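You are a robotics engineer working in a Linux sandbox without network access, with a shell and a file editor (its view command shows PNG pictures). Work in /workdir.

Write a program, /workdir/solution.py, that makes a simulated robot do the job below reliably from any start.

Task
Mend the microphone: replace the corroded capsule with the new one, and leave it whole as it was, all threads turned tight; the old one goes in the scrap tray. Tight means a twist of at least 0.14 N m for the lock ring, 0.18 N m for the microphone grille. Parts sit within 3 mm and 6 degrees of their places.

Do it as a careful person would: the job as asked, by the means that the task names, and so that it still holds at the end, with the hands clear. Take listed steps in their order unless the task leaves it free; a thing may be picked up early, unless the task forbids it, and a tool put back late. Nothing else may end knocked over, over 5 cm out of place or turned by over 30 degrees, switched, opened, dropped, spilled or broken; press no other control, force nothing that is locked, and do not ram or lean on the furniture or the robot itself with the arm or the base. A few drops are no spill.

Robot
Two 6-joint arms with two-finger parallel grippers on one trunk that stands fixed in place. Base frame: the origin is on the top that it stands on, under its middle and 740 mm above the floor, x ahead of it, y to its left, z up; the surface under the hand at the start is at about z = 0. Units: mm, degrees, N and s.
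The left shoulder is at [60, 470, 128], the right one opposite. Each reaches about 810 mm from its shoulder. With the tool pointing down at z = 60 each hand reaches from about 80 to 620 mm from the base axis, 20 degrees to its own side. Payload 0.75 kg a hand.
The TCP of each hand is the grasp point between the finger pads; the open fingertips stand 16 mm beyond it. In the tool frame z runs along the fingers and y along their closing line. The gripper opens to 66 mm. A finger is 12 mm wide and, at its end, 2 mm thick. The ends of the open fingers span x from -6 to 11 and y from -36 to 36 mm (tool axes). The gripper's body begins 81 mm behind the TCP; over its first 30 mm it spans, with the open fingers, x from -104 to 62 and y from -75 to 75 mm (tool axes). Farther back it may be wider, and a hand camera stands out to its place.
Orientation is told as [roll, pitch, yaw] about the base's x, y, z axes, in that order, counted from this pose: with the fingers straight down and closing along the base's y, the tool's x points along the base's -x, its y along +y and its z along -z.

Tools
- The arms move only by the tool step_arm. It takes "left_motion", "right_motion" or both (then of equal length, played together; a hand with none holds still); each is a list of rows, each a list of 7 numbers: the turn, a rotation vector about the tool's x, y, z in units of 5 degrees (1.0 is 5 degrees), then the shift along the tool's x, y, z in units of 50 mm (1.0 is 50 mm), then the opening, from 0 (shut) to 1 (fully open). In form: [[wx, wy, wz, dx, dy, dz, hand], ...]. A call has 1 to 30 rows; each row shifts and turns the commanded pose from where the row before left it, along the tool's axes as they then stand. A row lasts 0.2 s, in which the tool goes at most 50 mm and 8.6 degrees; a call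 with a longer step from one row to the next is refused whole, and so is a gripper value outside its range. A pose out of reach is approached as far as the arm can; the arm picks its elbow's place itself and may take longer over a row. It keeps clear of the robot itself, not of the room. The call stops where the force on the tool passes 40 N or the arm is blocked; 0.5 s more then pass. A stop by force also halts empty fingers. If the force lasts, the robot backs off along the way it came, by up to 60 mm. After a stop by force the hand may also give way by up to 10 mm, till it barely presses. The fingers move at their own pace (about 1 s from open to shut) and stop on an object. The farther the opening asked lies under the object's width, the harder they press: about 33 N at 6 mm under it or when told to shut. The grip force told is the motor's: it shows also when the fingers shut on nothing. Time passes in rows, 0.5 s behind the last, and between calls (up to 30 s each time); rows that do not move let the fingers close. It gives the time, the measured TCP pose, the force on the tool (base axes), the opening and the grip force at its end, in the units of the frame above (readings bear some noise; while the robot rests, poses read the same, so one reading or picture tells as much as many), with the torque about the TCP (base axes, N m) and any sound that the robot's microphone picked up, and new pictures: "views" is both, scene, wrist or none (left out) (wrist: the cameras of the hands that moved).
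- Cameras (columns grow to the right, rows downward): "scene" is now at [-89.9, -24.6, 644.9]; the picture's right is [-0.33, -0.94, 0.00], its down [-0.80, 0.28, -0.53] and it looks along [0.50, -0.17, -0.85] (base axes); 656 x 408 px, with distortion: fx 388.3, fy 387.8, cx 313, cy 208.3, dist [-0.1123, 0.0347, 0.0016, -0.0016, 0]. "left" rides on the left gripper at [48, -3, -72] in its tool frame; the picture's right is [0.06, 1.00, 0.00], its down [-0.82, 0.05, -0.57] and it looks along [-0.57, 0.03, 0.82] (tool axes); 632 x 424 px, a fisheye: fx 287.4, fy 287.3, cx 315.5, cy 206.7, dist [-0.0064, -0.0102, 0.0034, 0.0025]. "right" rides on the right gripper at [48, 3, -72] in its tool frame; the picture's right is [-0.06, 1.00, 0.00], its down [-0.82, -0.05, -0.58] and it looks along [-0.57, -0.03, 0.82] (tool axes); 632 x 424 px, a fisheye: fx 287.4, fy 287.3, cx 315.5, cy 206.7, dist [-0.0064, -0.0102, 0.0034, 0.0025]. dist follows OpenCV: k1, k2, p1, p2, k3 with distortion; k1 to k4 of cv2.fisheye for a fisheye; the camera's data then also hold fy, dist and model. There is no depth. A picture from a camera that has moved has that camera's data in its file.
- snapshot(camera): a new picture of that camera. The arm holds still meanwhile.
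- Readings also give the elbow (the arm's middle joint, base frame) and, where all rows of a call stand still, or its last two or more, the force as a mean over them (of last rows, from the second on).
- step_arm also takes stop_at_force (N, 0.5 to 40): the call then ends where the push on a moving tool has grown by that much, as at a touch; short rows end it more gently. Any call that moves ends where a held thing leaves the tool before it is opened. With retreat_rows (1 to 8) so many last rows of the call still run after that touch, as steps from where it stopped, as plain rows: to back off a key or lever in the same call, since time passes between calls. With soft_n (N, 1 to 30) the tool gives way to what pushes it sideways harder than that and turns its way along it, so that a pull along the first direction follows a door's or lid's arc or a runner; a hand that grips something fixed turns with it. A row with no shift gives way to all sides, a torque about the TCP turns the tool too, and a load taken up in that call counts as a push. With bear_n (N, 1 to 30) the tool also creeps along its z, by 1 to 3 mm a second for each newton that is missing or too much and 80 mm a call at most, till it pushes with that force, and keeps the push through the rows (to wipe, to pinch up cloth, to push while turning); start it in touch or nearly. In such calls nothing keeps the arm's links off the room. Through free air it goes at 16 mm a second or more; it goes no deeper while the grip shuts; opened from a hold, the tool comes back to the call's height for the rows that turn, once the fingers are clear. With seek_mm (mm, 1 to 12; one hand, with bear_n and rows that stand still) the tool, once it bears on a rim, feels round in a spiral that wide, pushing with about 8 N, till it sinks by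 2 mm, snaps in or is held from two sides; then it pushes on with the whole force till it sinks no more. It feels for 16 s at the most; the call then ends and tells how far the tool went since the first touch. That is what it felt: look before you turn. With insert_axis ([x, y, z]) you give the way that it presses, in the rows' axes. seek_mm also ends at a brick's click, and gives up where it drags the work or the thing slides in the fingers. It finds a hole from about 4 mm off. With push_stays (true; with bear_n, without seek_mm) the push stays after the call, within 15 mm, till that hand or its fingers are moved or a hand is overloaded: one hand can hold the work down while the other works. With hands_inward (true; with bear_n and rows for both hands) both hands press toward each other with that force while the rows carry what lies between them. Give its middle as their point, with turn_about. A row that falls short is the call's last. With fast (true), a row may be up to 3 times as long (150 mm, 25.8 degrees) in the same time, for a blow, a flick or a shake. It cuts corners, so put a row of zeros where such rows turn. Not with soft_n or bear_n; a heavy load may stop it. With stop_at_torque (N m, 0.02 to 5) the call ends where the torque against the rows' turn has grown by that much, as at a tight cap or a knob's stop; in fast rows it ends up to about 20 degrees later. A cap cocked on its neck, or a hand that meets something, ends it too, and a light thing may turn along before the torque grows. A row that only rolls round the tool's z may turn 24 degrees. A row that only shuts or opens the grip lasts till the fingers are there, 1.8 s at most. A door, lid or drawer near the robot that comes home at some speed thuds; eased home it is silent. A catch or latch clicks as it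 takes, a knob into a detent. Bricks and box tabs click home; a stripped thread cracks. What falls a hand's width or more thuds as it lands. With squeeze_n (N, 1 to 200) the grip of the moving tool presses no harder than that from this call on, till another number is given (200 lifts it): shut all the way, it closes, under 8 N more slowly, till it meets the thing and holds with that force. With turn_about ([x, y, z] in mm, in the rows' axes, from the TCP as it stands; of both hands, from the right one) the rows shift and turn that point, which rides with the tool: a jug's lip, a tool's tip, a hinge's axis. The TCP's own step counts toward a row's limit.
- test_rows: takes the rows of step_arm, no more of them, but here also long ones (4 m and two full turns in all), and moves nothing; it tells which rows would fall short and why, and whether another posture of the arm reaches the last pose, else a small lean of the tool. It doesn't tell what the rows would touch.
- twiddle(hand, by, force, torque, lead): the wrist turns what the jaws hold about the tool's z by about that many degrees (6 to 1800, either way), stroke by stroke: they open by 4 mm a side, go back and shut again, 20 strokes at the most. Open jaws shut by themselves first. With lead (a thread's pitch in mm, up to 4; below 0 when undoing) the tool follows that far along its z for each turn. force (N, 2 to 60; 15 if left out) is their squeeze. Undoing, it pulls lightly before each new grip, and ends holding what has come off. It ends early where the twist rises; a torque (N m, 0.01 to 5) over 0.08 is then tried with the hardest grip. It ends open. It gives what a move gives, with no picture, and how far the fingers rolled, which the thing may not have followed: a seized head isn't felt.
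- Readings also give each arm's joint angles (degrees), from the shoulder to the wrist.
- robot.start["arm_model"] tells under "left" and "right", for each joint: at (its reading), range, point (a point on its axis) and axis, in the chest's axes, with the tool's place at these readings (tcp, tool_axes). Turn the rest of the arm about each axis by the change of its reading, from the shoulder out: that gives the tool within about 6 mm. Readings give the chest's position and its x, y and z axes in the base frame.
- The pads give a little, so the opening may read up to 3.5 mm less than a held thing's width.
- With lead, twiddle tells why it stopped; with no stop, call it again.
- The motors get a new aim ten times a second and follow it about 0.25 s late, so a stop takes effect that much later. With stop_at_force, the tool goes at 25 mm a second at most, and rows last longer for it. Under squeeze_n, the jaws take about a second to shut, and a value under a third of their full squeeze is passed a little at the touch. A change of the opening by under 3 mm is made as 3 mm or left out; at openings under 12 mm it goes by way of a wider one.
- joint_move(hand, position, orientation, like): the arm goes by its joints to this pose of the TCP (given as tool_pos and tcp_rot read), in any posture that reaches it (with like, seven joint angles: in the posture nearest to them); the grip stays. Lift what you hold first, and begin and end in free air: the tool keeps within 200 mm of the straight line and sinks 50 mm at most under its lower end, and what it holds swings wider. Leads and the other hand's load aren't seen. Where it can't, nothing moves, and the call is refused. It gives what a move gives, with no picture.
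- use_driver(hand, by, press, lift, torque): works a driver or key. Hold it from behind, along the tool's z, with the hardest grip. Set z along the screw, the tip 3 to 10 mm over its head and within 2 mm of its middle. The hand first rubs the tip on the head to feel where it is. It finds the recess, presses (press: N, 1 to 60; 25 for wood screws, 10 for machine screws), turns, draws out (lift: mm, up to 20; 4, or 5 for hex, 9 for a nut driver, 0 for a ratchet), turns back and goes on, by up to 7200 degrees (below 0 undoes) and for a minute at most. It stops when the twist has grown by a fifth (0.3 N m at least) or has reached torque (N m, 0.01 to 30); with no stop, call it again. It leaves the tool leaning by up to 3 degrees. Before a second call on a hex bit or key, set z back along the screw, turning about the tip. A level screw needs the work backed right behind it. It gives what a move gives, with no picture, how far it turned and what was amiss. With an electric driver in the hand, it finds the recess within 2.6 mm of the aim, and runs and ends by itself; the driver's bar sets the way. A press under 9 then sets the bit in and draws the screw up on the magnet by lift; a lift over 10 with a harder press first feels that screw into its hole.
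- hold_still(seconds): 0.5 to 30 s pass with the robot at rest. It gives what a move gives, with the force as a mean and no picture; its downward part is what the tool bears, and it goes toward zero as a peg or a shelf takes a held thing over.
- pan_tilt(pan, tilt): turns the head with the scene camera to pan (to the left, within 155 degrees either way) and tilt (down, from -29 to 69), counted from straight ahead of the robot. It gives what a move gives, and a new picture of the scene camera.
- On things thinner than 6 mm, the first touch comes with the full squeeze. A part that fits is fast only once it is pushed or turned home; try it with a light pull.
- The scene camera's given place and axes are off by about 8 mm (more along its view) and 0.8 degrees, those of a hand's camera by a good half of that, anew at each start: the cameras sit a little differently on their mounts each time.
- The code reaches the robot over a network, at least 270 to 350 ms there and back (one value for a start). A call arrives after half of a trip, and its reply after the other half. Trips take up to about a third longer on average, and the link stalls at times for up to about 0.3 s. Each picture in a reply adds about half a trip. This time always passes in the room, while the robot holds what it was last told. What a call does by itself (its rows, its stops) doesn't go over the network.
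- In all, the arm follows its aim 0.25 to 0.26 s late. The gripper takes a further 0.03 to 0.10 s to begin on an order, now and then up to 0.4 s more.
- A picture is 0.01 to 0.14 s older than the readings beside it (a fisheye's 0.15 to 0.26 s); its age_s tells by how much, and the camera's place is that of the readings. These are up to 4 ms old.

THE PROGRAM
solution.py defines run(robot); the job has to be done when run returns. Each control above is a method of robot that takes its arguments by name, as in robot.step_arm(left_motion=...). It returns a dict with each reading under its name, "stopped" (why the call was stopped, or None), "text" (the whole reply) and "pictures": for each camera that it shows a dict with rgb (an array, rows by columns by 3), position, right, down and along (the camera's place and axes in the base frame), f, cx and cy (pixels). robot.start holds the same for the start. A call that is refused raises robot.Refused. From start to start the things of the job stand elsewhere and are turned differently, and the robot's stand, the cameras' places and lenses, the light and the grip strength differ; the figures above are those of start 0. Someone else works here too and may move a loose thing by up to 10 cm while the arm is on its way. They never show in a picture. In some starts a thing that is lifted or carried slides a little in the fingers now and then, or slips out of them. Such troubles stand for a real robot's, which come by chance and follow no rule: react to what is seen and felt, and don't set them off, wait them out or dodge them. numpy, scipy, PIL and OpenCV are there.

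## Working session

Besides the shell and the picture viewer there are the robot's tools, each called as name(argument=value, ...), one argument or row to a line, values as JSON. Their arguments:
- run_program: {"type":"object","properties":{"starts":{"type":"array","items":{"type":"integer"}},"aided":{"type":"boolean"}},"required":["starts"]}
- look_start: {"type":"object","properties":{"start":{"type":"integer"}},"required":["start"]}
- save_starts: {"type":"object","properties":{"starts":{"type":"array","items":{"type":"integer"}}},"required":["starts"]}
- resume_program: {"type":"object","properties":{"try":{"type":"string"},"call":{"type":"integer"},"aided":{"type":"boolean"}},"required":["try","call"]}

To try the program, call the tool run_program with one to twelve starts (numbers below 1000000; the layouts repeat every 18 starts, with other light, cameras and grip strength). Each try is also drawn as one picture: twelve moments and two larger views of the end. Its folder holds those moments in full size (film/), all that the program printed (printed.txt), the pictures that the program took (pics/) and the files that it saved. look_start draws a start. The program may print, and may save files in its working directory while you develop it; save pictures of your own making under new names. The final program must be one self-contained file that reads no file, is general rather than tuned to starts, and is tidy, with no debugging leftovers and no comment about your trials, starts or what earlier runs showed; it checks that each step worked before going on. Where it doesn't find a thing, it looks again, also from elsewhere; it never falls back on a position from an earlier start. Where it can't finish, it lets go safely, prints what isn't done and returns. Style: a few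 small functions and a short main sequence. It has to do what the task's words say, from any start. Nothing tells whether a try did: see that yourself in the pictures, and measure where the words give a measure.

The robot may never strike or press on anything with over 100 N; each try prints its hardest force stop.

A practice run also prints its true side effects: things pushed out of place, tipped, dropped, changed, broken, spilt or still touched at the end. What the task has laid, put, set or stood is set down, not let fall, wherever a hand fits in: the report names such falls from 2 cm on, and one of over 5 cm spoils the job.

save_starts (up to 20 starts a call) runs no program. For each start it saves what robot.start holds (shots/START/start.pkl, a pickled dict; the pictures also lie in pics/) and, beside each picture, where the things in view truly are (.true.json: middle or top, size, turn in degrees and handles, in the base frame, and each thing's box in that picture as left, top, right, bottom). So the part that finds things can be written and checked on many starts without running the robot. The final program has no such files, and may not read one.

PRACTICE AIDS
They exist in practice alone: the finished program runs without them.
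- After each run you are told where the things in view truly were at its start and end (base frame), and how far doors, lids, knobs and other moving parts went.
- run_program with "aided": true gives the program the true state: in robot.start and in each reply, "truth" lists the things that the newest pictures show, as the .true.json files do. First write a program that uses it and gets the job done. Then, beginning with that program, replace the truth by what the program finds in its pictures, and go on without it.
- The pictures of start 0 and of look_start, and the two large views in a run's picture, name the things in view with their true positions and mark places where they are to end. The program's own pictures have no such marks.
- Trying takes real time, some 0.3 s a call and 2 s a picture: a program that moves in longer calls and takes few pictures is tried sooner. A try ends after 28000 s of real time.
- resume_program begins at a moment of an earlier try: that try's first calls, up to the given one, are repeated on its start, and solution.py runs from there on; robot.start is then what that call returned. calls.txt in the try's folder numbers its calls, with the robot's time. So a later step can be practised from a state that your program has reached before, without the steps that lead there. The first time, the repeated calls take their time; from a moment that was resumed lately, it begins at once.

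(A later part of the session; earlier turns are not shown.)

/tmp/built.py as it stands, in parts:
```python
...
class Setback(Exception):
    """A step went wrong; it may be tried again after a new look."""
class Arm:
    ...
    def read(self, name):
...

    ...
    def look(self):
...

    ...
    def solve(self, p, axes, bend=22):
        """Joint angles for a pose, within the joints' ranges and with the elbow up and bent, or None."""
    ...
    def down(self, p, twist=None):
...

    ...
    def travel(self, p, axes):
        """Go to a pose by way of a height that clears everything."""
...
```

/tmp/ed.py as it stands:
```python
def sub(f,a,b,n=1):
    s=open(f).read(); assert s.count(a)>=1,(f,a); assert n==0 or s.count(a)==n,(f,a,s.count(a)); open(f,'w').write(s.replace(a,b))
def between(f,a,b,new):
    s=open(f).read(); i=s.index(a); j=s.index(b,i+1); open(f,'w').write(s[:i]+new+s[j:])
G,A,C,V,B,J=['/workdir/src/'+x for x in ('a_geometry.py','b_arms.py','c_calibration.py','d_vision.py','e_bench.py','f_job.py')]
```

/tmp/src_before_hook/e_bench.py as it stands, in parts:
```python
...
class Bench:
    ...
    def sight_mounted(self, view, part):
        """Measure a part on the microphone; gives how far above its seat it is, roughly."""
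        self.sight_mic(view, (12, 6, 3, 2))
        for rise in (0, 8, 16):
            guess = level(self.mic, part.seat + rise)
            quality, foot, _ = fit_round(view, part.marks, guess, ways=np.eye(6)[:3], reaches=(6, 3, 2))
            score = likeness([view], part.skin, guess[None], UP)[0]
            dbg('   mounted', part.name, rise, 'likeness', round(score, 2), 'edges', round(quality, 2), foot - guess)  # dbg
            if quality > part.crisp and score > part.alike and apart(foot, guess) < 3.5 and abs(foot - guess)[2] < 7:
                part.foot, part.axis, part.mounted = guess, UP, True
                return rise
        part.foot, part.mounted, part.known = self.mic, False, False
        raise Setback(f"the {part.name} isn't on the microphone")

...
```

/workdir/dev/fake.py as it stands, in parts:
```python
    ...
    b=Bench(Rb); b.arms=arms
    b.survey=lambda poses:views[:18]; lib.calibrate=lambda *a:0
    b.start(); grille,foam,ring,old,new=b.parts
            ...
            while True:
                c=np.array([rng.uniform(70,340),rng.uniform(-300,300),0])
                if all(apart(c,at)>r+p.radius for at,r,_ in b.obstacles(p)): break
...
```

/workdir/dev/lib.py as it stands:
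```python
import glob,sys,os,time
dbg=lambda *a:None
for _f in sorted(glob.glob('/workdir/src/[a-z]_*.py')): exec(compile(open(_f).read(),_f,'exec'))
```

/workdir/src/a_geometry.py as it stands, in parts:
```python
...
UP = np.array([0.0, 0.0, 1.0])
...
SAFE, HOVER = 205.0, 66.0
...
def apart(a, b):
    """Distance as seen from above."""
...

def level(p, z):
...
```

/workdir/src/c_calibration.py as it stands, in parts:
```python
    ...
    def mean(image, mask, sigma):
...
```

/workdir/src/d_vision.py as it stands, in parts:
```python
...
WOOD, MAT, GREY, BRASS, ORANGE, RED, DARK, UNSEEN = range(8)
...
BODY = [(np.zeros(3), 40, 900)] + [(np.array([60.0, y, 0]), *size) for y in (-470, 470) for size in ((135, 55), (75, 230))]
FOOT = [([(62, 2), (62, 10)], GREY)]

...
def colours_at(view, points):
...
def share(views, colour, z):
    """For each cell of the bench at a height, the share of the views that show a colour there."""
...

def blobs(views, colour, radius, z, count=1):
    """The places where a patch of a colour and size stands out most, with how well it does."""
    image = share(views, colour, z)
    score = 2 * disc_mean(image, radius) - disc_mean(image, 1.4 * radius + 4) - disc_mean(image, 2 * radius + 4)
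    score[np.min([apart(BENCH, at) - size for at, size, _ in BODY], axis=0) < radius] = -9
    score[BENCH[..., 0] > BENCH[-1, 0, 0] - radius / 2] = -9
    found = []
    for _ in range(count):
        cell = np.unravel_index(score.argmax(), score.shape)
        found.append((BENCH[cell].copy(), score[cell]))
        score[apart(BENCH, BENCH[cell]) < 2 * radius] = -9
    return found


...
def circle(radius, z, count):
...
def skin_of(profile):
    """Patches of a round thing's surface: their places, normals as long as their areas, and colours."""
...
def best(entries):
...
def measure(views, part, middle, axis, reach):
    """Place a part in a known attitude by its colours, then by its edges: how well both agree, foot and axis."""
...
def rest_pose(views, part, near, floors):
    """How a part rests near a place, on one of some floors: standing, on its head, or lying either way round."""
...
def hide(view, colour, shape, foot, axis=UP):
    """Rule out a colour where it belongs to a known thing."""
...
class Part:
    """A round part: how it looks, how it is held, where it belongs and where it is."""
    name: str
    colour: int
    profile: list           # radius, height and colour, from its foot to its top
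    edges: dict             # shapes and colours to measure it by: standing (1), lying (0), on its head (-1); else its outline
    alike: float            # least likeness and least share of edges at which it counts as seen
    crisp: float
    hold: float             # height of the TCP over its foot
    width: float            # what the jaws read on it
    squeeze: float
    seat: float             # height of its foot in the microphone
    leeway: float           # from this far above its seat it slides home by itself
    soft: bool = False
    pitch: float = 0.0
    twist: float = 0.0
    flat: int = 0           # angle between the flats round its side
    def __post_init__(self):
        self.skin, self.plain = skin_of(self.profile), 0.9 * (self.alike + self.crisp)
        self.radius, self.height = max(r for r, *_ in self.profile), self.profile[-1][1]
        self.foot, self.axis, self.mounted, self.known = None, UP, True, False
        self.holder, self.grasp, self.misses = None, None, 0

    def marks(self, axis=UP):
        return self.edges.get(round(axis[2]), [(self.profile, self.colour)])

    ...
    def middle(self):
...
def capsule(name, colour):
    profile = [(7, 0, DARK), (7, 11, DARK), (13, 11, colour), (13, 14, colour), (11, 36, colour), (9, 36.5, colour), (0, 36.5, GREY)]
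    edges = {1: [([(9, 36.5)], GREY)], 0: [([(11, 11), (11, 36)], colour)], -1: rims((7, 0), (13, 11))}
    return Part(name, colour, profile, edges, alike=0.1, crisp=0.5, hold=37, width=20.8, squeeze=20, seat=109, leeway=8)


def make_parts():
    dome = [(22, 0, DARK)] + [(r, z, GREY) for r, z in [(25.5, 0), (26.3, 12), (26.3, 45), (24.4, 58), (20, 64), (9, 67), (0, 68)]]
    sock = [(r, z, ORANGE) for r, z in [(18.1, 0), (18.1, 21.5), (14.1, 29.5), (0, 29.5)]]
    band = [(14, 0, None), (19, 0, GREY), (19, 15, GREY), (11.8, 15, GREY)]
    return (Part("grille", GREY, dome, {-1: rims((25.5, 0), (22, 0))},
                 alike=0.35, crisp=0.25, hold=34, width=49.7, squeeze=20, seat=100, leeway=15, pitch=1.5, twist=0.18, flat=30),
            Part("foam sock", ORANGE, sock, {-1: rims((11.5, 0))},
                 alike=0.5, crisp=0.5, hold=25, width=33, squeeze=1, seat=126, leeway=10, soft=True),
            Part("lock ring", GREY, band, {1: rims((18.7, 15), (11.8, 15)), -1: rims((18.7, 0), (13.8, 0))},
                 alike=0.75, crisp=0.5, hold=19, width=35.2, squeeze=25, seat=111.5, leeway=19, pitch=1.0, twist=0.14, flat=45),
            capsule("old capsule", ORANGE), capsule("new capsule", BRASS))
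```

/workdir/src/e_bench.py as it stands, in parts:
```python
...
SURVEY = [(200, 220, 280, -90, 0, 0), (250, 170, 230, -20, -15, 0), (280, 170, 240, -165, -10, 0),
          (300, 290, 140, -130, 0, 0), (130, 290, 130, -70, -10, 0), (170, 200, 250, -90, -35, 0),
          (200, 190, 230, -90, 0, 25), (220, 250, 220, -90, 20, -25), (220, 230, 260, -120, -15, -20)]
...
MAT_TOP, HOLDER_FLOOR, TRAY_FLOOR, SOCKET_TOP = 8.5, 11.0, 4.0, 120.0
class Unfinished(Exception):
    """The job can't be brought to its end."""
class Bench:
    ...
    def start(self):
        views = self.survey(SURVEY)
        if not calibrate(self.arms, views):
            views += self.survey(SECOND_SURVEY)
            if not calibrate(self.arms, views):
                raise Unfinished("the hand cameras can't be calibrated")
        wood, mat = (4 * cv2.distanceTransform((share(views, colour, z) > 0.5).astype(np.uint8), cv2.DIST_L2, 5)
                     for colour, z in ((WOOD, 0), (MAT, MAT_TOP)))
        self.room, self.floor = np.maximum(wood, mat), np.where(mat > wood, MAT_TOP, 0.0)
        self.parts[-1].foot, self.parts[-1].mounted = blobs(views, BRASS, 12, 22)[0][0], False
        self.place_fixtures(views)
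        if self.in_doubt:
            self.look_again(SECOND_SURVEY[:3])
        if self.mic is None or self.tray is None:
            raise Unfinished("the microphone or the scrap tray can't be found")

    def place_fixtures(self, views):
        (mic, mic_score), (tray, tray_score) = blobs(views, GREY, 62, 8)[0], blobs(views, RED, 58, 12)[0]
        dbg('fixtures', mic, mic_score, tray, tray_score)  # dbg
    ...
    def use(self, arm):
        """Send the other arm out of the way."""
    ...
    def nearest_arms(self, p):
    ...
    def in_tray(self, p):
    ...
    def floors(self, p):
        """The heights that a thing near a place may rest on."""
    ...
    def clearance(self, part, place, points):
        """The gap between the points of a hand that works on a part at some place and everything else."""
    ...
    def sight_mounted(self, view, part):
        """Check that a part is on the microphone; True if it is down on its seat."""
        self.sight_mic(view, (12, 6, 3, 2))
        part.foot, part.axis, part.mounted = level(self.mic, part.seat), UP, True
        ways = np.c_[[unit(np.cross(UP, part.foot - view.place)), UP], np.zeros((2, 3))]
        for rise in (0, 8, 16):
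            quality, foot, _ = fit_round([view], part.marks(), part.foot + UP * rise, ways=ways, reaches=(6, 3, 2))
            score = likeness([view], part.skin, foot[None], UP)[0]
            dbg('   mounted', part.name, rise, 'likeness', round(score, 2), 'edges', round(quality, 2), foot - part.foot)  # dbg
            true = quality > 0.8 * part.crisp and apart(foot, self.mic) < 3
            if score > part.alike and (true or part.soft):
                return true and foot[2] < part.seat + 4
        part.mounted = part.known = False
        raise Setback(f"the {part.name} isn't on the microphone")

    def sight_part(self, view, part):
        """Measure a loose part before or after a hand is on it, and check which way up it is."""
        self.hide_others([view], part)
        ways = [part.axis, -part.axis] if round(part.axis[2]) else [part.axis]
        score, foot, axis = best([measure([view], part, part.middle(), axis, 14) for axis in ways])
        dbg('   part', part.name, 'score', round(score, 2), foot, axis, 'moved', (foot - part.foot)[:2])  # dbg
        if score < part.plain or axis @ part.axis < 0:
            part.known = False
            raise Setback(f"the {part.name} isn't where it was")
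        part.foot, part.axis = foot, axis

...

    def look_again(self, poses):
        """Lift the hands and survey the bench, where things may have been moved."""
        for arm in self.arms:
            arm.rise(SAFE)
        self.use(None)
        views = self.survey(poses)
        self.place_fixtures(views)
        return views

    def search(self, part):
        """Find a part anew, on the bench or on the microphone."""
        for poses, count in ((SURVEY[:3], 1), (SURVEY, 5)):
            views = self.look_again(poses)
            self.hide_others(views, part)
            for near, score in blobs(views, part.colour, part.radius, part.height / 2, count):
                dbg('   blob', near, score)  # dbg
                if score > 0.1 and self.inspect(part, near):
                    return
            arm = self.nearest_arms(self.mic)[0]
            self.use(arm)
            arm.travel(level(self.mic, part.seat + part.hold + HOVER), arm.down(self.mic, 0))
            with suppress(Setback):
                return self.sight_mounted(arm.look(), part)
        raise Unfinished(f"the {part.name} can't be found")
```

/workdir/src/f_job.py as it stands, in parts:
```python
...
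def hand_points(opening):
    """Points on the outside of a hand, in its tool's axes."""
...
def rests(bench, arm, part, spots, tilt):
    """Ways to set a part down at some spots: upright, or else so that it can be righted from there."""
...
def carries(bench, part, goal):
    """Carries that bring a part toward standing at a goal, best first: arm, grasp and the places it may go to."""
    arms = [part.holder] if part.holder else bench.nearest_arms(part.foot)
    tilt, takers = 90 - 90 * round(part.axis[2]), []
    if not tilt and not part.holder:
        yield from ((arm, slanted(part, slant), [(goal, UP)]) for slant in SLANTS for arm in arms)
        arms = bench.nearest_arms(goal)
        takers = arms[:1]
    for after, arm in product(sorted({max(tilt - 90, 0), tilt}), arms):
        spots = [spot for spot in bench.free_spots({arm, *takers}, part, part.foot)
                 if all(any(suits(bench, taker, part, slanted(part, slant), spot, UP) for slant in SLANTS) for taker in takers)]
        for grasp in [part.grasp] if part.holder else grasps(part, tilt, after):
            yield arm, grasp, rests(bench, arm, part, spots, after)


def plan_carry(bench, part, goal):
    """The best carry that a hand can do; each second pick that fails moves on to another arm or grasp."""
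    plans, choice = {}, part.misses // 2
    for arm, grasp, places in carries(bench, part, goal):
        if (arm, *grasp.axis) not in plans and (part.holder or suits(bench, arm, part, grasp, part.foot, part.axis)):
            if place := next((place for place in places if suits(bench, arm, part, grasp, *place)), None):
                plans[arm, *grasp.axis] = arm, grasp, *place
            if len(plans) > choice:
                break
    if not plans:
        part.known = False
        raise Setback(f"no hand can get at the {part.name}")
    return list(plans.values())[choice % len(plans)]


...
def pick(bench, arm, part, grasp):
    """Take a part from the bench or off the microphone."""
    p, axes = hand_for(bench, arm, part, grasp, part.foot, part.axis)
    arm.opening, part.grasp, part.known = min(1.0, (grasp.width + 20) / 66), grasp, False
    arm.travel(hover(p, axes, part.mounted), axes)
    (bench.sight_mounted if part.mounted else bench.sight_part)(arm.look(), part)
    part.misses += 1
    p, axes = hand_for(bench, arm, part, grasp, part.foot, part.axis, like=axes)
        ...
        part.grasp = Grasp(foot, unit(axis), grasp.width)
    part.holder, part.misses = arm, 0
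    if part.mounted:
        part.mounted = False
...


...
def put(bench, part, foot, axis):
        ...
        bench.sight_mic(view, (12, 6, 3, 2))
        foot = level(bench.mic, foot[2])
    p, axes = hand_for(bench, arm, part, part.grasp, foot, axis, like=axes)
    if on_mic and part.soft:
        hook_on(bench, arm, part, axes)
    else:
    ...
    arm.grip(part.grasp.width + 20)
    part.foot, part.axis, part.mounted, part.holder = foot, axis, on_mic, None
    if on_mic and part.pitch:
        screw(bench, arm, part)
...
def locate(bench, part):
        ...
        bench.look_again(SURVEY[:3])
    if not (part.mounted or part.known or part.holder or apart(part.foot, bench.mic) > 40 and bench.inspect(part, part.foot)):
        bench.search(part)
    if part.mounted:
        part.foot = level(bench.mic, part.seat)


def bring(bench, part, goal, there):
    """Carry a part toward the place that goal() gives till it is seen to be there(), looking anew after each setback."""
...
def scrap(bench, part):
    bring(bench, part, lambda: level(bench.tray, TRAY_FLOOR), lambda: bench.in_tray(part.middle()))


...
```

```bash
cd /workdir && grep -h "part grille" runs/035_*/dbg.txt | cut -c1-30 | sort | tr -d '\n' | sed 's/ *part grille score//g; s/\[[^ ]* */ /g'; echo; cat > /tmp/e1.py <<'E'
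exec(open('/tmp/ed.py').read())
between(V,'BODY = ','FOOT =','''BODY = [(np.array([x, y * side, 0.0]), radius, top) for side in (-1, 1) for x, y, radius, top in
        ((0, 0, 46, 110), (0, 0, 28, 900), (60, 470, 107, 18), (60, 470, 66, 230), (-80, 470, 70, 80))]
''')
sub(V,'''def blobs(views, colour, radius, z, count=1):
    """The places where a patch of a colour and size stands out most, with how well it does."""
    image = share(views, colour, z)
''','''def blobs(views, colour, radius, z, count=1, earlier=None):
    """The places where a patch of a colour and size stands out most, and didn't in earlier views, with how well it does."""
    image = share(views, colour, z)
    if earlier:
        image = np.maximum(image - 0.8 * share(earlier, colour, z), 0)
''')
sub(V,'''axis=0) < radius] = -9''','''axis=0) < 0] = -9''')
sub(V,'''    alike: float            # least likeness and least share of edges at which it counts as seen
    crisp: float
''','''    alike: float            # least likeness and least share of edges at which it counts as seen on the microphone
    crisp: float
    plain: float            # least sum of the two at which it counts as seen elsewhere
''')
sub(V,'''self.skin, self.plain = skin_of(self.profile), 0.9 * (self.alike + self.crisp)''','self.skin = skin_of(self.profile)')
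sub(V,'''        self.holder, self.grasp, self.misses = None, None, 0
''','''        self.holder, self.grasp, self.misses = None, None, 0
        self.askew = self.laid = False
''')
sub(V,'alike=0.1, crisp=0.5, hold=37','alike=0.1, crisp=0.4, plain=0.54, hold=37')
sub(V,'alike=0.35, crisp=0.25, hold=34','alike=0.35, crisp=0.2, plain=0.8, hold=34')
sub(V,'alike=0.5, crisp=0.5, hold=25','alike=0.5, crisp=0.4, plain=0.9, hold=25')
sub(V,'alike=0.75, crisp=0.5, hold=19','alike=0.75, crisp=0.4, plain=1.1, hold=19')
sub(B,'quality > 0.8 * part.crisp','quality > part.crisp')
sub(B,'''        if self.mic is None or self.tray is None:
            raise Unfinished("the microphone or the scrap tray can't be found")
''','''        if self.mic is None or self.tray is None:
            raise Unfinished("the microphone or the scrap tray can't be found")
        self.hide_others(views, None)
        self.first_views = views
''')
between(B,'    def sight_part(','    def look_again(','''    def sight_tray(self, view):
        floor = colours_at(view, np.array([self.tray + circle(radius, TRAY_FLOOR, 30) for radius in (20, 30)]))
        dbg('   tray', (floor == RED).mean(), (floor < ORANGE).mean())  # dbg
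        if (floor < ORANGE).mean() > 0.15:
            self.in_doubt = True
            raise Setback("the scrap tray isn't where it was")

    def sight_part(self, view, part):
        """Measure a loose part before or after a hand is on it, and check which way up it is."""
        self.hide_others([view], part)
        score, foot, axis = measure([view], part, part.middle(), part.axis, 14)
        flipped = measure([view], part, part.middle(), -part.axis, 14)[0] if round(part.axis[2]) else 0
        dbg('   part', part.name, 'score', round(score, 2), 'flipped', round(flipped, 2), foot, axis, 'moved', (foot - part.foot)[:2])  # dbg
        if score < max(part.plain, flipped - 0.2) * (0.4 if part.askew else 1):
            part.known = False
            raise Setback(f"the {part.name} isn't where it was")
        part.foot, part.axis = foot, axis

    def hide_others(self, views, part):
        stem = [(22, 0), (22, SOCKET_TOP)]
        for view in views:
            for colour, shape, foot in ((GREY, FOOT[0][0], self.mic), (GREY, stem, self.mic), (BRASS, stem, self.mic), (GREY, MAST, 0 * UP)):
                hide(view, colour, shape, foot)
            for other in self.parts:
                if other is not part:
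                    hide(view, other.colour, other.profile, level(self.mic, other.seat) if other.mounted else other.foot, other.axis)

    def viewpoints(self, arm, part, near):
        """Three hand poses that show a place from different sides, as close to it as there is room."""
        poses = []
        for z, back in ((125, 0), (125, 70), (SAFE, 0), (SAFE, 110)):
            for axes in (arm.down(near, twist) for twist in range(-120, 121, 20)):
                p = level(near, z) + axes[:, 0] * back
                if self.clearance(part, near, p + hand_points(66) @ axes.T) > 15 and arm.solve(level(p, SAFE), axes) is not None:
                    poses.append((p, axes))
            if len(poses) > 4:
                break
        return poses[::max((len(poses) - 1) // 2, 1)][:3]

    def inspect(self, part, near):
        """Look closely for a part at a place; gives the best guess at how it rests, and notes one that is sure."""
        arm, views = self.nearest_arms(near)[0], []
        self.use(arm)
        for p, axes in self.viewpoints(arm, part, near):
            arm.travel(p, axes)
            views.append(arm.look())
        self.hide_others(views, part)
        score, foot, axis = rest_pose(views, part, near, self.floors(near)) if views else (0, near, UP)
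        dbg('   inspect', part.name, near, '->', round(score, 2), foot, axis)  # dbg
        if score > part.plain:
            part.rests(foot, axis)
        return score, foot, axis

''')
between(B,'    def search(self, part):','''        raise Unfinished(f"the {part.name} can't be found")''','''    def search(self, part):
        """Find a part anew: on the bench, on the microphone, or at last leaning on something."""
        guesses = [(0, None, None)]
        for poses, count in ((SURVEY[:3], 1), (SURVEY, 4)):
            views = self.look_again(poses)
            self.hide_others(views, part)
            for near, strength in blobs(views, part.colour, part.radius, part.height / 2, count, self.first_views[:len(views)]):
                dbg('   blob', near, strength)  # dbg
                if strength > 0.1:
                    guesses += [self.inspect(part, near)] * int(strength > 0.25)
                if part.known:
                    return
            arm = self.nearest_arms(self.mic)[0]
            self.use(arm)
            arm.travel(level(self.mic, part.seat + part.hold + HOVER), arm.down(self.mic, 0))
            with suppress(Setback):
                return self.sight_mounted(arm.look(), part)
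        score, foot, axis = best(guesses)
        if score < part.plain / 2:
    ''')
s=open(B).read().rstrip('\n')+'\n        part.rests(foot, axis, askew=True)\n\n\n'; open(B,'w').write(s)
sub(V,'''    def marks(self''','''    def rests(self, foot, axis, askew=False):
        self.foot, self.axis, self.askew, self.mounted, self.known = foot, axis, askew, False, True

    def marks(self''')
sub(V,'''FOOT = [(''','''MAST = [(48, 0), (48, 40)]
FOOT = [(''')
sub(J,'''    if not tilt and not part.holder:''','''    if not (tilt or part.holder or part.askew):''')
sub(J,'''    part.holder, part.misses = arm, 0
''','''    part.holder, part.misses, part.laid = arm, 0, False
''')
sub(J,'''        foot = level(bench.mic, foot[2])
''','''        foot = level(bench.mic, foot[2])
    elif bench.in_tray(foot):
        bench.sight_tray(view)
''')
sub(J,'''    part.foot, part.axis, part.mounted, part.holder = foot, axis, on_mic, None
''','''    part.foot, part.axis, part.mounted, part.holder, part.askew, part.laid = foot, axis, on_mic, None, False, True
''')
sub(J,'''    if not (part.mounted or part.known or part.holder or apart(part.foot, bench.mic) > 40 and bench.inspect(part, part.foot)):
        bench.search(part)
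''','''    if part.lost() and apart(part.foot, bench.mic) > 40:
        bench.inspect(part, part.foot)
    if part.lost():
        bench.search(part)
''')
sub(V,'''    def marks(self''','''    def lost(self):
        return not (self.mounted or self.known or self.holder)

    def marks(self''')
sub(J,'''    bring(bench, part, lambda: level(bench.tray, TRAY_FLOOR), lambda: bench.in_tray(part.middle()))
''','''    """One that has fallen into the tray is taken up again and set down, if a hand can get at it."""
    bring(bench, part, lambda: level(bench.tray, TRAY_FLOOR), lambda: bench.in_tray(part.middle()) and (part.laid or part.misses > 1))
''')
sub(J,'''    if not plans:
        part.known = False
''','''    if not plans:
        part.known, part.misses = False, part.misses + 1
''')
E
python /tmp/e1.py; tail -28 src/e_bench.py
```

```text
 0.34  44 0.34  46 0.57  44 0.79  0.82  0.82  0.84  0.85  0.87  0.89  0.97  0.97  0.98  0.98  0.99  14 1.06  1.14  1.15  1.19  10 1.21  1.22  29 1.38  1.41  
        self.use(None)
        views = self.survey(poses)
        self.place_fixtures(views)
        return views

    def search(self, part):
        """Find a part anew: on the bench, on the microphone, or at last leaning on something."""
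        guesses = [(0, None, None)]
        for poses, count in ((SURVEY[:3], 1), (SURVEY, 4)):
            views = self.look_again(poses)
            self.hide_others(views, part)
            for near, strength in blobs(views, part.colour, part.radius, part.height / 2, count, self.first_views[:len(views)]):
                dbg('   blob', near, strength)  # dbg
                if strength > 0.1:
                    guesses += [self.inspect(part, near)] * int(strength > 0.25)
                if part.known:
                    return
            arm = self.nearest_arms(self.mic)[0]
            self.use(arm)
            arm.travel(level(self.mic, part.seat + part.hold + HOVER), arm.down(self.mic, 0))
            with suppress(Setback):
                return self.sight_mounted(arm.look(), part)
        score, foot, axis = best(guesses)
        if score < part.plain / 2:
            raise Unfinished(f"the {part.name} can't be found")
        part.rests(foot, axis, askew=True)
```

```bash
cd /workdir && python - <<'E'
exec(open('/tmp/ed.py').read())
sub(B,"guesses += [self.inspect(part, near)] * int(strength > 0.25)","guesses.append(self.inspect(part, near))")
E
grep "part grille" runs/035_*/dbg.txt runs/034_*/dbg.txt | awk '{print $5, $1}' | sed 's/runs.//; s/.dbg.txt://' | sort | tr '\n' ';' | cut -c1-900; grep -n "part grille" runs/035_start18/dbg.txt | cut -c1-100
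```

```text
0.19 034_start1;0.19 034_start7;0.2 034_start14;0.21 034_start12;0.22 034_start7;0.23 034_start12;0.25 034_start7;0.25 034_start7;0.26 034_start12;0.26 034_start12;0.26 034_start7;0.29 034_start7;0.33 034_start7;0.34 034_start1;0.34 035_start18;0.34 035_start18;0.35 034_start1;0.4 034_start14;0.41 034_start17;0.42 034_start5;0.43 034_start7;0.46 034_start5;0.48 034_start12;0.49 034_start1;0.49 034_start17;0.5 034_start3;0.5 034_start3;0.5 034_start5;0.52 034_start7;0.53 034_start3;0.53 034_start3;0.53 034_start5;0.55 034_start14;0.55 034_start14;0.56 034_start9;0.56 034_start9;0.57 035_start18;0.59 034_start3;0.59 034_start5;0.61 034_start7;0.62 034_start17;0.62 034_start7;0.64 034_start1;0.66 034_start17;0.66 034_start3;0.68 034_start1;0.7 034_start1;0.7 034_start3;0.7 034_start7;0.71 034_start5;0.71 034_start9;0.74 034_start3;0.74 034_start3;0.75 034_start9;0.76 034_start1;0.77 034_sta
31:   part grille score 1.06 [148.72 -84.27   0.  ] [0. 0. 1.] moved [ 0.72 -0.27]
311:   part grille score 1.14 [148.78 -84.6    0.  ] [0. 0. 1.] moved [ 0.06 -0.32]
328:   part grille score 0.34 [ 443.32 -238.7     2.88] [-0.36  0.93  0.  ] moved [ 34.58 -24.37]
340:   part grille score 0.34 [ 462.24 -232.01    7.51] [-0.4   0.92  0.  ] moved [ 30.94 -14.37]
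352:   part grille score 0.57 [ 442.89 -203.44   23.04] [0.99 0.11 0.  ] moved [17.12 -5.74]
373:   part grille score 0.98 [381.5  271.36  10.73] [1.   0.01 0.  ] moved [8.98 2.79]
385:   part grille score 0.82 [396.63 248.58   3.68] [-0.01  1.    0.  ] moved [0.26 4.28]
397:   part grille score 0.85 [397.98 251.38  11.94] [-0.  1.  0.] moved [0.46 5.99]
419:   part grille score 0.98 [381.35 270.65   9.76] [1.   0.02 0.  ] moved [8.73 2.26]
431:   part grille score 0.97 [380.99 270.49   9.01] [1.   0.01 0.  ] moved [8.56 2.17]
443:   part grille score 0.84 [383.39 267.49   9.8 ] [1.   0.01 0.  ] moved [10.93 -0.98]
455:   part grille score 0.87 [382.98 267.36   8.7 ] [1.   0.01 0.  ] moved [10.33 -0.75]
467:   part grille score 0.89 [373.59 268.41   9.78] [1.   0.01 0.  ] moved [0.79 0.14]
479:   part grille score 0.79 [397.59 251.08   3.91] [-0.  1.  0.] moved [0.45 6.28]
491:   part grille score 0.82 [387.98 267.47  10.68] [1.   0.01 0.  ] moved [14.03 -0.1 ]
```

```bash
cd /workdir && sed -i 's/plain=0.8,/plain=0.75,/' src/d_vision.py && sed -i 's/lib.calibrate=lambda \*a:0/lib.calibrate=lambda *a:1/; s/c=np.array(\[rng.uniform(70,340),rng.uniform(-300,300),0\])/c=np.array([rng.uniform(-30,360),rng.uniform(-380,380),0])/' dev/fake.py && (timeout 500 python dev/fake.py 8 035_start19 035_start23 > /tmp/f1.txt 2>&1 & timeout 500 python dev/fake.py 8 035_start27 035_start21 > /tmp/f2.txt 2>&1; wait); cat /tmp/f1.txt /tmp/f2.txt | cut -c1-200
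```

```text
035_start19 [212.  48.] [ 248. -136.] [['l0@96,140'], ['l0@284,208'], ['l0@300,288'], ['r-15@248,-136'], ['l0@212,48']] [array([ 96., 140.]), array([284., 208.]), array([300., 288.])]
    new capsule [82. 65.] [0. 0. 1.] no hand can get at the new capsule gap (29, 34.0, 73) 1.4
035_start23 [164.  -4.] [ 272. -192.] [['r0@108,-140'], ['r0@300,-60'], ['r0@148,-232'], ['r0@272,-192'], ['l0@164,-4']] [array([ 108., -140.]), array([300., -60.]), array([ 148., -232.])]
    grille [ 35. -79.] [-0.93 -0.37  0.  ] no hand can get at the grille gap (15, 46, 110) 0.3
    new capsule [111. -63.] [-0.97 -0.26  0.  ] no hand can get at the new capsule gap (11, 55, 14) 0.2
{2: 16, 3: 28, 1: 12, 5: 1, 4: 4, 'fail': 3}
035_start27 [156. -84.] [ 148. -232.] [['r0@292,-140'], ['r0@296,-40'], ['r0@280,-240'], ['r0@148,-232'], ['r0@156,-84']] [array([ 292., -140.]), array([296., -40.]), array([ 280., -240.])]
035_start21 [152.  36.] [ 184. -136.] [['l0@288,92'], ['l0@232,208'], ['l0@88,180'], ['r0@184,-136'], ['l0@152,36']] [array([288.,  92.]), array([232., 208.]), array([ 88., 180.])]
    grille [ 35. -79.] [-0.93 -0.37  0.  ] no hand can get at the grille gap (15, 46, 110) 0.3
{4: 5, 1: 17, 3: 27, 2: 12, 5: 2, 'fail': 1}
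```

run_program(
  starts=[25,1001,1008,1014,1019,1002,1015,1017],
  aided=true,
)

```text
start 25: the program ran to its end; ended at 848 s after 450 calls; force stops 0; side effects: none; picture: runs/037_start25/film.png
truly, at the start (base frame, mm): desk microphone middle [174.0, 61.0, 60.0], turned -115.0 degrees; new capsule middle [155.0, 221.0, 18.0], turned 115.0 degrees; microphone grille middle [174.0, 61.0, 134.0], turned -115.0 degrees; scrap tray top [197.0, -134.0, 4.0], turned -78.0 degrees; microphone board middle [285.0, 270.0, 11.0], turned -90.0 degrees; blue plug middle [449.0, 346.0, 15.0], turned 49.0 degrees; blue plug middle [487.0, 346.0, 15.0], turned 42.0 degrees; red plug middle [521.0, 346.0, 15.0], turned 42.0 degrees; blue patch lead middle [468.0, 443.0, 11.0]; red plug middle [559.0, 346.0, 15.0], turned 76.0 degrees; short lead board middle [540.0, 410.0, 5.0], turned -90.0 degrees; orange plug middle [593.0, 346.0, 15.0], turned 54.0 degrees; red patch lead middle [540.0, 442.0, 11.0]; teal t-shirt middle [522.0, -302.0, 44.0], its own corners (two of the hem, then the upper outer ends) [[428.0, -310.0, 4.0], [532.0, -283.0, 2.0], [441.0, -431.0, 12.0], [453.0, -243.0, 1.0]], the middle of its top edge [632.0, -334.0, 4.0], 12% lying open; microphone leaflet middle [569.0, 13.0, 133.0], turned -91.0 degrees; orange plug middle [631.0, 346.0, 15.0], turned 153.0 degrees
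truly, at the end (base frame, mm): desk microphone middle [175.0, 61.0, 60.0], turned -115.0 degrees; microphone grille middle [175.0, 61.0, 134.0], turned -91.0 degrees; corroded capsule middle [198.0, -131.0, 22.0], turned -125.0 degrees; scrap tray top [197.0, -134.0, 4.0], turned -78.0 degrees; microphone board middle [285.0, 270.0, 11.0], turned -90.0 degrees; scrap tray middle [197.0, -134.0, 15.0], turned -78.0 degrees; blue plug middle [449.0, 346.0, 15.0], turned 49.0 degrees; blue plug middle [487.0, 346.0, 15.0], turned 42.0 degrees; blue patch lead middle [468.0, 443.0, 11.0]; teal t-shirt middle [522.0, -302.0, 44.0], its own corners (two of the hem, then the upper outer ends) [[428.0, -310.0, 4.0], [532.0, -283.0, 2.0], [441.0, -431.0, 12.0], [453.0, -243.0, 1.0]], the middle of its top edge [632.0, -334.0, 4.0], 12% lying open; red plug middle [521.0, 346.0, 15.0], turned 42.0 degrees; short lead board middle [540.0, 410.0, 5.0], turned -90.0 degrees; red plug middle [559.0, 346.0, 15.0], turned 76.0 degrees; red patch lead middle [540.0, 442.0, 11.0]; orange plug middle [593.0, 346.0, 15.0], turned 54.0 degrees
Done: the new capsule is in, both threads are tight and the old capsule is in the scrap tray.

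start 1001: the program ran to its end; ended at 875 s after 513 calls; force stops 0; side effects: none; picture: runs/037_start1001/film.png
truly, at the start (base frame, mm): desk microphone middle [209.0, 9.0, 60.0], turned -80.0 degrees; new capsule middle [195.0, 172.0, 29.0], turned -92.0 degrees; microphone grille middle [209.0, 9.0, 134.0], turned -80.0 degrees; scrap tray top [242.0, -187.0, 4.0], turned -87.0 degrees; scrap tray middle [242.0, -187.0, 15.0], turned -87.0 degrees; microphone board middle [257.0, 220.0, 11.0], turned -92.0 degrees; microphone leaflet middle [540.0, 3.0, 133.0], turned -91.0 degrees; blue plug middle [449.0, 296.0, 15.0], turned 49.0 degrees; blue plug middle [487.0, 296.0, 15.0], turned 42.0 degrees; red plug middle [521.0, 296.0, 15.0], turned 42.0 degrees; teal t-shirt middle [522.0, -352.0, 44.0], its own corners (two of the hem, then the upper outer ends) [[428.0, -360.0, 4.0], [532.0, -334.0, 2.0], [441.0, -481.0, 12.0], [453.0, -293.0, 1.0]], the middle of its top edge [632.0, -384.0, 4.0], 12% lying open; red plug middle [559.0, 296.0, 15.0], turned 76.0 degrees; blue patch lead middle [468.0, 393.0, 11.0]; orange plug middle [593.0, 296.0, 15.0], turned 54.0 degrees; short lead board middle [540.0, 360.0, 5.0], turned -90.0 degrees; red patch lead middle [540.0, 392.0, 11.0]
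truly, at the end (base frame, mm): desk microphone middle [209.0, 9.0, 60.0], turned -80.0 degrees; microphone grille middle [209.0, 9.0, 134.0], turned -23.0 degrees; corroded capsule middle [243.0, -187.0, 22.0], turned -88.0 degrees; scrap tray top [242.0, -187.0, 4.0], turned -87.0 degrees; microphone board middle [256.0, 222.0, 11.0], turned -93.0 degrees; scrap tray middle [242.0, -187.0, 15.0], turned -87.0 degrees; blue plug middle [449.0, 296.0, 15.0], turned 49.0 degrees; blue patch lead middle [468.0, 393.0, 11.0]; blue plug middle [487.0, 296.0, 15.0], turned 42.0 degrees; teal t-shirt middle [522.0, -352.0, 44.0], its own corners (two of the hem, then the upper outer ends) [[428.0, -360.0, 4.0], [532.0, -334.0, 2.0], [441.0, -481.0, 12.0], [453.0, -293.0, 1.0]], the middle of its top edge [632.0, -384.0, 4.0], 12% lying open; red plug middle [521.0, 296.0, 15.0], turned 42.0 degrees; red patch lead middle [540.0, 392.0, 11.0]; short lead board middle [540.0, 360.0, 5.0], turned -90.0 degrees; red plug middle [559.0, 296.0, 15.0], turned 76.0 degrees; orange plug middle [593.0, 296.0, 15.0], turned 54.0 degrees
Done: the new capsule is in, both threads are tight and the old capsule is in the scrap tray.

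start 1008: the program ran to its end; ended at 838 s after 457 calls; force stops 0; side effects: none; picture: runs/037_start1008/film.png
truly, at the start (base frame, mm): desk microphone middle [275.0, -6.0, 60.0], turned -74.0 degrees; new capsule middle [91.0, 113.0, 18.0], turned -179.0 degrees; microphone grille middle [275.0, -6.0, 134.0], turned -74.0 degrees; scrap tray top [227.0, -196.0, 4.0], turned -104.0 degrees; scrap tray middle [227.0, -196.0, 15.0], turned -104.0 degrees; microphone leaflet middle [497.0, -13.0, 133.0], turned -95.0 degrees; microphone board middle [235.0, 220.0, 11.0], turned -90.0 degrees; teal t-shirt middle [472.0, -352.0, 44.0], its own corners (two of the hem, then the upper outer ends) [[378.0, -360.0, 4.0], [482.0, -334.0, 2.0], [391.0, -481.0, 12.0], [403.0, -293.0, 1.0]], the middle of its top edge [582.0, -384.0, 4.0], 12% lying open; blue plug middle [399.0, 296.0, 15.0], turned 49.0 degrees; blue plug middle [437.0, 296.0, 15.0], turned 42.0 degrees; red plug middle [471.0, 296.0, 15.0], turned 42.0 degrees; red plug middle [509.0, 296.0, 15.0], turned 76.0 degrees; orange plug middle [543.0, 296.0, 15.0], turned 54.0 degrees; blue patch lead middle [418.0, 393.0, 11.0]; short lead board middle [490.0, 360.0, 5.0], turned -90.0 degrees
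truly, at the end (base frame, mm): desk microphone middle [275.0, -6.0, 60.0], turned -74.0 degrees; microphone grille middle [275.0, -6.0, 134.0], turned -22.0 degrees; corroded capsule middle [227.0, -193.0, 22.0], turned -85.0 degrees; scrap tray top [227.0, -196.0, 4.0], turned -104.0 degrees; microphone board middle [235.0, 220.0, 11.0], turned -90.0 degrees; scrap tray middle [227.0, -196.0, 15.0], turned -104.0 degrees; blue plug middle [399.0, 296.0, 15.0], turned 49.0 degrees; blue patch lead middle [418.0, 393.0, 11.0]; blue plug middle [437.0, 296.0, 15.0], turned 42.0 degrees; teal t-shirt middle [472.0, -352.0, 44.0], its own corners (two of the hem, then the upper outer ends) [[378.0, -360.0, 4.0], [482.0, -334.0, 2.0], [391.0, -481.0, 12.0], [403.0, -293.0, 1.0]], the middle of its top edge [582.0, -384.0, 4.0], 12% lying open; red plug middle [471.0, 296.0, 15.0], turned 42.0 degrees; red patch lead middle [490.0, 392.0, 11.0]; short lead board middle [490.0, 360.0, 5.0], turned -90.0 degrees; red plug middle [509.0, 296.0, 15.0], turned 76.0 degrees; orange plug middle [543.0, 296.0, 15.0], turned 54.0 degrees; orange patch lead middle [562.0, 393.0, 11.0]
Done: the new capsule is in, both threads are tight and the old capsule is in the scrap tray.

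start 1014: the program ran to its end; ended at 810 s after 461 calls; force stops 0; side effects: none; picture: runs/037_start1014/film.png
truly, at the start (base frame, mm): desk microphone middle [300.0, -15.0, 60.0], turned -76.0 degrees; new capsule middle [109.0, 209.0, 12.0], turned 49.0 degrees; microphone grille middle [300.0, -15.0, 134.0], turned -76.0 degrees; scrap tray top [190.0, -184.0, 4.0], turned -91.0 degrees; scrap tray middle [190.0, -184.0, 15.0], turned -91.0 degrees; microphone board middle [262.0, 203.0, 11.0], turned -97.0 degrees; teal t-shirt middle [522.0, -352.0, 44.0], its own corners (two of the hem, then the upper outer ends) [[428.0, -360.0, 4.0], [532.0, -334.0, 2.0], [441.0, -481.0, 12.0], [453.0, -293.0, 1.0]], the middle of its top edge [632.0, -384.0, 4.0], 12% lying open; microphone leaflet middle [582.0, -2.0, 133.0], turned -85.0 degrees; blue plug middle [449.0, 296.0, 15.0], turned 49.0 degrees; blue plug middle [487.0, 296.0, 15.0], turned 42.0 degrees; red plug middle [521.0, 296.0, 15.0], turned 42.0 degrees; red plug middle [559.0, 296.0, 15.0], turned 76.0 degrees
truly, at the end (base frame, mm): desk microphone middle [303.0, -19.0, 60.0], turned -80.0 degrees; microphone grille middle [303.0, -19.0, 134.0], turned -40.0 degrees; corroded capsule middle [190.0, -182.0, 22.0], turned -75.0 degrees; scrap tray top [190.0, -184.0, 4.0], turned -91.0 degrees; microphone board middle [262.0, 203.0, 11.0], turned -97.0 degrees; scrap tray middle [190.0, -184.0, 15.0], turned -91.0 degrees; blue plug middle [449.0, 296.0, 15.0], turned 49.0 degrees; blue patch lead middle [468.0, 393.0, 11.0]; blue plug middle [487.0, 296.0, 15.0], turned 42.0 degrees; teal t-shirt middle [522.0, -352.0, 44.0], its own corners (two of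 the hem, then the upper outer ends) [[428.0, -360.0, 4.0], [532.0, -334.0, 2.0], [441.0, -481.0, 12.0], [453.0, -293.0, 1.0]], the middle of its top edge [632.0, -384.0, 4.0], 12% lying open; red plug middle [521.0, 296.0, 15.0], turned 42.0 degrees; red patch lead middle [540.0, 392.0, 11.0]; short lead board middle [540.0, 360.0, 5.0], turned -90.0 degrees; red plug middle [559.0, 296.0, 15.0], turned 76.0 degrees; orange plug middle [593.0, 296.0, 15.0], turned 54.0 degrees
Done: the new capsule is in, both threads are tight and the old capsule is in the scrap tray.

start 1019: the program ran to its end; ended at 743 s after 429 calls; force stops 0; side effects: none; picture: runs/037_start1019/film.png
truly, at the start (base frame, mm): desk microphone middle [209.0, 9.0, 60.0], turned -80.0 degrees; new capsule middle [195.0, 172.0, 29.0], turned -92.0 degrees; microphone grille middle [209.0, 9.0, 134.0], turned -80.0 degrees; scrap tray top [242.0, -187.0, 4.0], turned -87.0 degrees; scrap tray middle [242.0, -187.0, 15.0], turned -87.0 degrees; microphone board middle [257.0, 220.0, 11.0], turned -92.0 degrees; microphone leaflet middle [540.0, 3.0, 133.0], turned -91.0 degrees; blue plug middle [449.0, 296.0, 15.0], turned 49.0 degrees; blue plug middle [487.0, 296.0, 15.0], turned 42.0 degrees; teal t-shirt middle [522.0, -352.0, 44.0], its own corners (two of the hem, then the upper outer ends) [[428.0, -360.0, 4.0], [532.0, -334.0, 2.0], [441.0, -481.0, 12.0], [453.0, -293.0, 1.0]], the middle of its top edge [632.0, -384.0, 4.0], 12% lying open; red plug middle [521.0, 296.0, 15.0], turned 42.0 degrees
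truly, at the end (base frame, mm): desk microphone middle [208.0, 9.0, 60.0], turned -80.0 degrees; microphone grille middle [208.0, 9.0, 134.0], turned -43.0 degrees; corroded capsule middle [247.0, -183.0, 22.0], turned -99.0 degrees; scrap tray top [242.0, -187.0, 4.0], turned -87.0 degrees; microphone board middle [257.0, 220.0, 11.0], turned -92.0 degrees; scrap tray middle [242.0, -187.0, 15.0], turned -87.0 degrees; blue plug middle [449.0, 296.0, 15.0], turned 49.0 degrees; blue patch lead middle [468.0, 393.0, 11.0]; blue plug middle [487.0, 296.0, 15.0], turned 42.0 degrees; teal t-shirt middle [522.0, -352.0, 44.0], its own corners (two of the hem, then the upper outer ends) [[428.0, -360.0, 4.0], [532.0, -334.0, 2.0], [441.0, -481.0, 12.0], [453.0, -293.0, 1.0]], the middle of its top edge [632.0, -384.0, 4.0], 12% lying open; red plug middle [521.0, 296.0, 15.0], turned 42.0 degrees; red patch lead middle [540.0, 392.0, 11.0]; short lead board middle [540.0, 360.0, 5.0], turned -90.0 degrees; red plug middle [559.0, 296.0, 15.0], turned 76.0 degrees; orange plug middle [593.0, 296.0, 15.0], turned 54.0 degrees
Done: the new capsule is in, both threads are tight and the old capsule is in the scrap tray.

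start 1002: the program ran to its end; ended at 824 s after 478 calls; force stops 0; side effects: none; picture: runs/037_start1002/film.png
truly, at the start (base frame, mm): desk microphone middle [180.0, 2.0, 60.0], turned -73.0 degrees; new capsule middle [141.0, 154.0, 12.0], turned 63.0 degrees; microphone grille middle [180.0, 2.0, 134.0], turned -73.0 degrees; scrap tray top [266.0, -177.0, 4.0], turned -75.0 degrees; scrap tray middle [266.0, -177.0, 15.0], turned -75.0 degrees; microphone board middle [285.0, 220.0, 11.0], turned -90.0 degrees; microphone leaflet middle [552.0, 1.0, 133.0], turned -93.0 degrees; blue plug middle [449.0, 296.0, 15.0], turned 49.0 degrees; blue plug middle [487.0, 296.0, 15.0], turned 42.0 degrees; red plug middle [521.0, 296.0, 15.0], turned 42.0 degrees; teal t-shirt middle [522.0, -352.0, 44.0], its own corners (two of the hem, then the upper outer ends) [[428.0, -360.0, 4.0], [532.0, -333.0, 2.0], [441.0, -481.0, 12.0], [453.0, -293.0, 1.0]], the middle of its top edge [632.0, -384.0, 4.0], 12% lying open
truly, at the end (base frame, mm): desk microphone middle [179.0, 2.0, 60.0], turned -73.0 degrees; microphone grille middle [179.0, 2.0, 134.0], turned -42.0 degrees; corroded capsule middle [268.0, -174.0, 22.0], turned -95.0 degrees; scrap tray top [266.0, -177.0, 4.0], turned -75.0 degrees; microphone board middle [285.0, 220.0, 11.0], turned -90.0 degrees; scrap tray middle [266.0, -177.0, 15.0], turned -75.0 degrees; blue plug middle [449.0, 296.0, 15.0], turned 49.0 degrees; blue patch lead middle [468.0, 393.0, 11.0]; teal t-shirt middle [522.0, -352.0, 44.0], its own corners (two of the hem, then the upper outer ends) [[428.0, -360.0, 4.0], [532.0, -333.0, 2.0], [441.0, -481.0, 12.0], [453.0, -293.0, 1.0]], the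 middle of its top edge [632.0, -384.0, 4.0], 12% lying open; blue plug middle [487.0, 296.0, 15.0], turned 42.0 degrees; red plug middle [521.0, 296.0, 15.0], turned 42.0 degrees; red patch lead middle [540.0, 392.0, 11.0]; short lead board middle [540.0, 360.0, 5.0], turned -90.0 degrees; red plug middle [559.0, 296.0, 15.0], turned 76.0 degrees; orange plug middle [593.0, 296.0, 15.0], turned 54.0 degrees
Done: the new capsule is in, both threads are tight and the old capsule is in the scrap tray.

start 1015: the program ran to its end; ended at 893 s after 495 calls; force stops 0; side effects: none; picture: runs/037_start1015/film.png
truly, at the start (base frame, mm): desk microphone middle [174.0, 61.0, 60.0], turned -115.0 degrees; new capsule middle [155.0, 221.0, 18.0], turned 115.0 degrees; microphone grille middle [174.0, 61.0, 134.0], turned -115.0 degrees; scrap tray top [197.0, -134.0, 4.0], turned -78.0 degrees; microphone board middle [285.0, 270.0, 11.0], turned -90.0 degrees; blue plug middle [449.0, 346.0, 15.0], turned 49.0 degrees; blue plug middle [487.0, 346.0, 15.0], turned 42.0 degrees; red plug middle [521.0, 346.0, 15.0], turned 42.0 degrees; blue patch lead middle [468.0, 443.0, 11.0]; red plug middle [559.0, 346.0, 15.0], turned 76.0 degrees; short lead board middle [540.0, 410.0, 5.0], turned -90.0 degrees; red patch lead middle [540.0, 442.0, 11.0]; orange plug middle [593.0, 346.0, 15.0], turned 54.0 degrees; orange plug middle [631.0, 346.0, 15.0], turned 153.0 degrees; teal t-shirt middle [522.0, -302.0, 44.0], its own corners (two of the hem, then the upper outer ends) [[428.0, -310.0, 4.0], [532.0, -283.0, 2.0], [441.0, -431.0, 12.0], [453.0, -243.0, 1.0]], the middle of its top edge [632.0, -334.0, 4.0], 12% lying open; orange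 patch lead middle [612.0, 443.0, 11.0]
truly, at the end (base frame, mm): desk microphone middle [174.0, 61.0, 60.0], turned -115.0 degrees; microphone grille middle [174.0, 61.0, 134.0], turned -104.0 degrees; corroded capsule middle [198.0, -133.0, 22.0], turned -127.0 degrees; scrap tray top [197.0, -134.0, 4.0], turned -78.0 degrees; microphone board middle [285.0, 270.0, 11.0], turned -90.0 degrees; scrap tray middle [197.0, -134.0, 15.0], turned -78.0 degrees; blue plug middle [449.0, 346.0, 15.0], turned 49.0 degrees; blue plug middle [487.0, 346.0, 15.0], turned 42.0 degrees; blue patch lead middle [468.0, 443.0, 11.0]; teal t-shirt middle [522.0, -302.0, 44.0], its own corners (two of the hem, then the upper outer ends) [[428.0, -310.0, 4.0], [532.0, -283.0, 2.0], [441.0, -431.0, 12.0], [453.0, -243.0, 1.0]], the middle of its top edge [632.0, -334.0, 4.0], 12% lying open; red plug middle [521.0, 346.0, 15.0], turned 42.0 degrees; short lead board middle [540.0, 410.0, 5.0], turned -90.0 degrees; red plug middle [559.0, 346.0, 15.0], turned 76.0 degrees; red patch lead middle [540.0, 442.0, 11.0]; orange plug middle [593.0, 346.0, 15.0], turned 54.0 degrees
Done: the new capsule is in, both threads are tight and the old capsule is in the scrap tray.

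start 1017: the program ran to its end; ended at 1033 s after 553 calls; force stops 0; side effects: none; picture: runs/037_start1017/film.png
truly, at the start (base frame, mm): desk microphone middle [152.0, -82.0, 60.0], turned -86.0 degrees; new capsule middle [117.0, 33.0, 18.0], turned -14.0 degrees; microphone grille middle [152.0, -82.0, 134.0], turned -86.0 degrees; scrap tray top [141.0, -234.0, 4.0], turned -97.0 degrees; blue patch lead middle [418.0, 343.0, 11.0]; red patch lead middle [490.0, 342.0, 11.0]; blue plug middle [399.0, 246.0, 15.0], turned 49.0 degrees; scrap tray middle [141.0, -234.0, 15.0], turned -97.0 degrees; teal t-shirt middle [472.0, -402.0, 44.0], its own corners (two of the hem, then the upper outer ends) [[378.0, -410.0, 4.0], [482.0, -384.0, 2.0], [391.0, -531.0, 12.0], [403.0, -343.0, 1.0]], the middle of its top edge [582.0, -434.0, 4.0], 12% lying open; short lead board middle [490.0, 310.0, 5.0], turned -90.0 degrees; blue plug middle [437.0, 246.0, 15.0], turned 42.0 degrees; red plug middle [471.0, 246.0, 15.0], turned 42.0 degrees; orange patch lead middle [562.0, 343.0, 11.0]; red plug middle [509.0, 246.0, 15.0], turned 76.0 degrees; microphone board middle [235.0, 170.0, 11.0], turned -90.0 degrees
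truly, at the end (base frame, mm): desk microphone middle [152.0, -82.0, 60.0], turned -86.0 degrees; microphone grille middle [152.0, -82.0, 134.0], turned 175.0 degrees; corroded capsule middle [144.0, -229.0, 22.0], turned -105.0 degrees; scrap tray top [141.0, -234.0, 4.0], turned -97.0 degrees; scrap tray middle [141.0, -234.0, 15.0], turned -97.0 degrees; microphone board middle [235.0, 170.0, 11.0], turned -90.0 degrees; blue plug middle [399.0, 246.0, 15.0], turned 49.0 degrees; blue patch lead middle [418.0, 343.0, 11.0]; blue plug middle [437.0, 246.0, 15.0], turned 42.0 degrees; teal t-shirt middle [472.0, -402.0, 44.0], its own corners (two of the hem, then the upper outer ends) [[378.0, -410.0, 4.0], [482.0, -384.0, 2.0], [391.0, -531.0, 12.0], [403.0, -343.0, 1.0]], the middle of its top edge [582.0, -434.0, 4.0], 12% lying open; red plug middle [471.0, 246.0, 15.0], turned 42.0 degrees; red patch lead middle [490.0, 342.0, 11.0]; short lead board middle [490.0, 310.0, 5.0], turned -90.0 degrees; red plug middle [509.0, 246.0, 15.0], turned 76.0 degrees; microphone leaflet middle [503.0, -80.0, 133.0], turned -86.0 degrees; orange plug middle [543.0, 246.0, 15.0], turned 54.0 degrees
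Done: the new capsule is in, both threads are tight and the old capsule is in the scrap tray.
```

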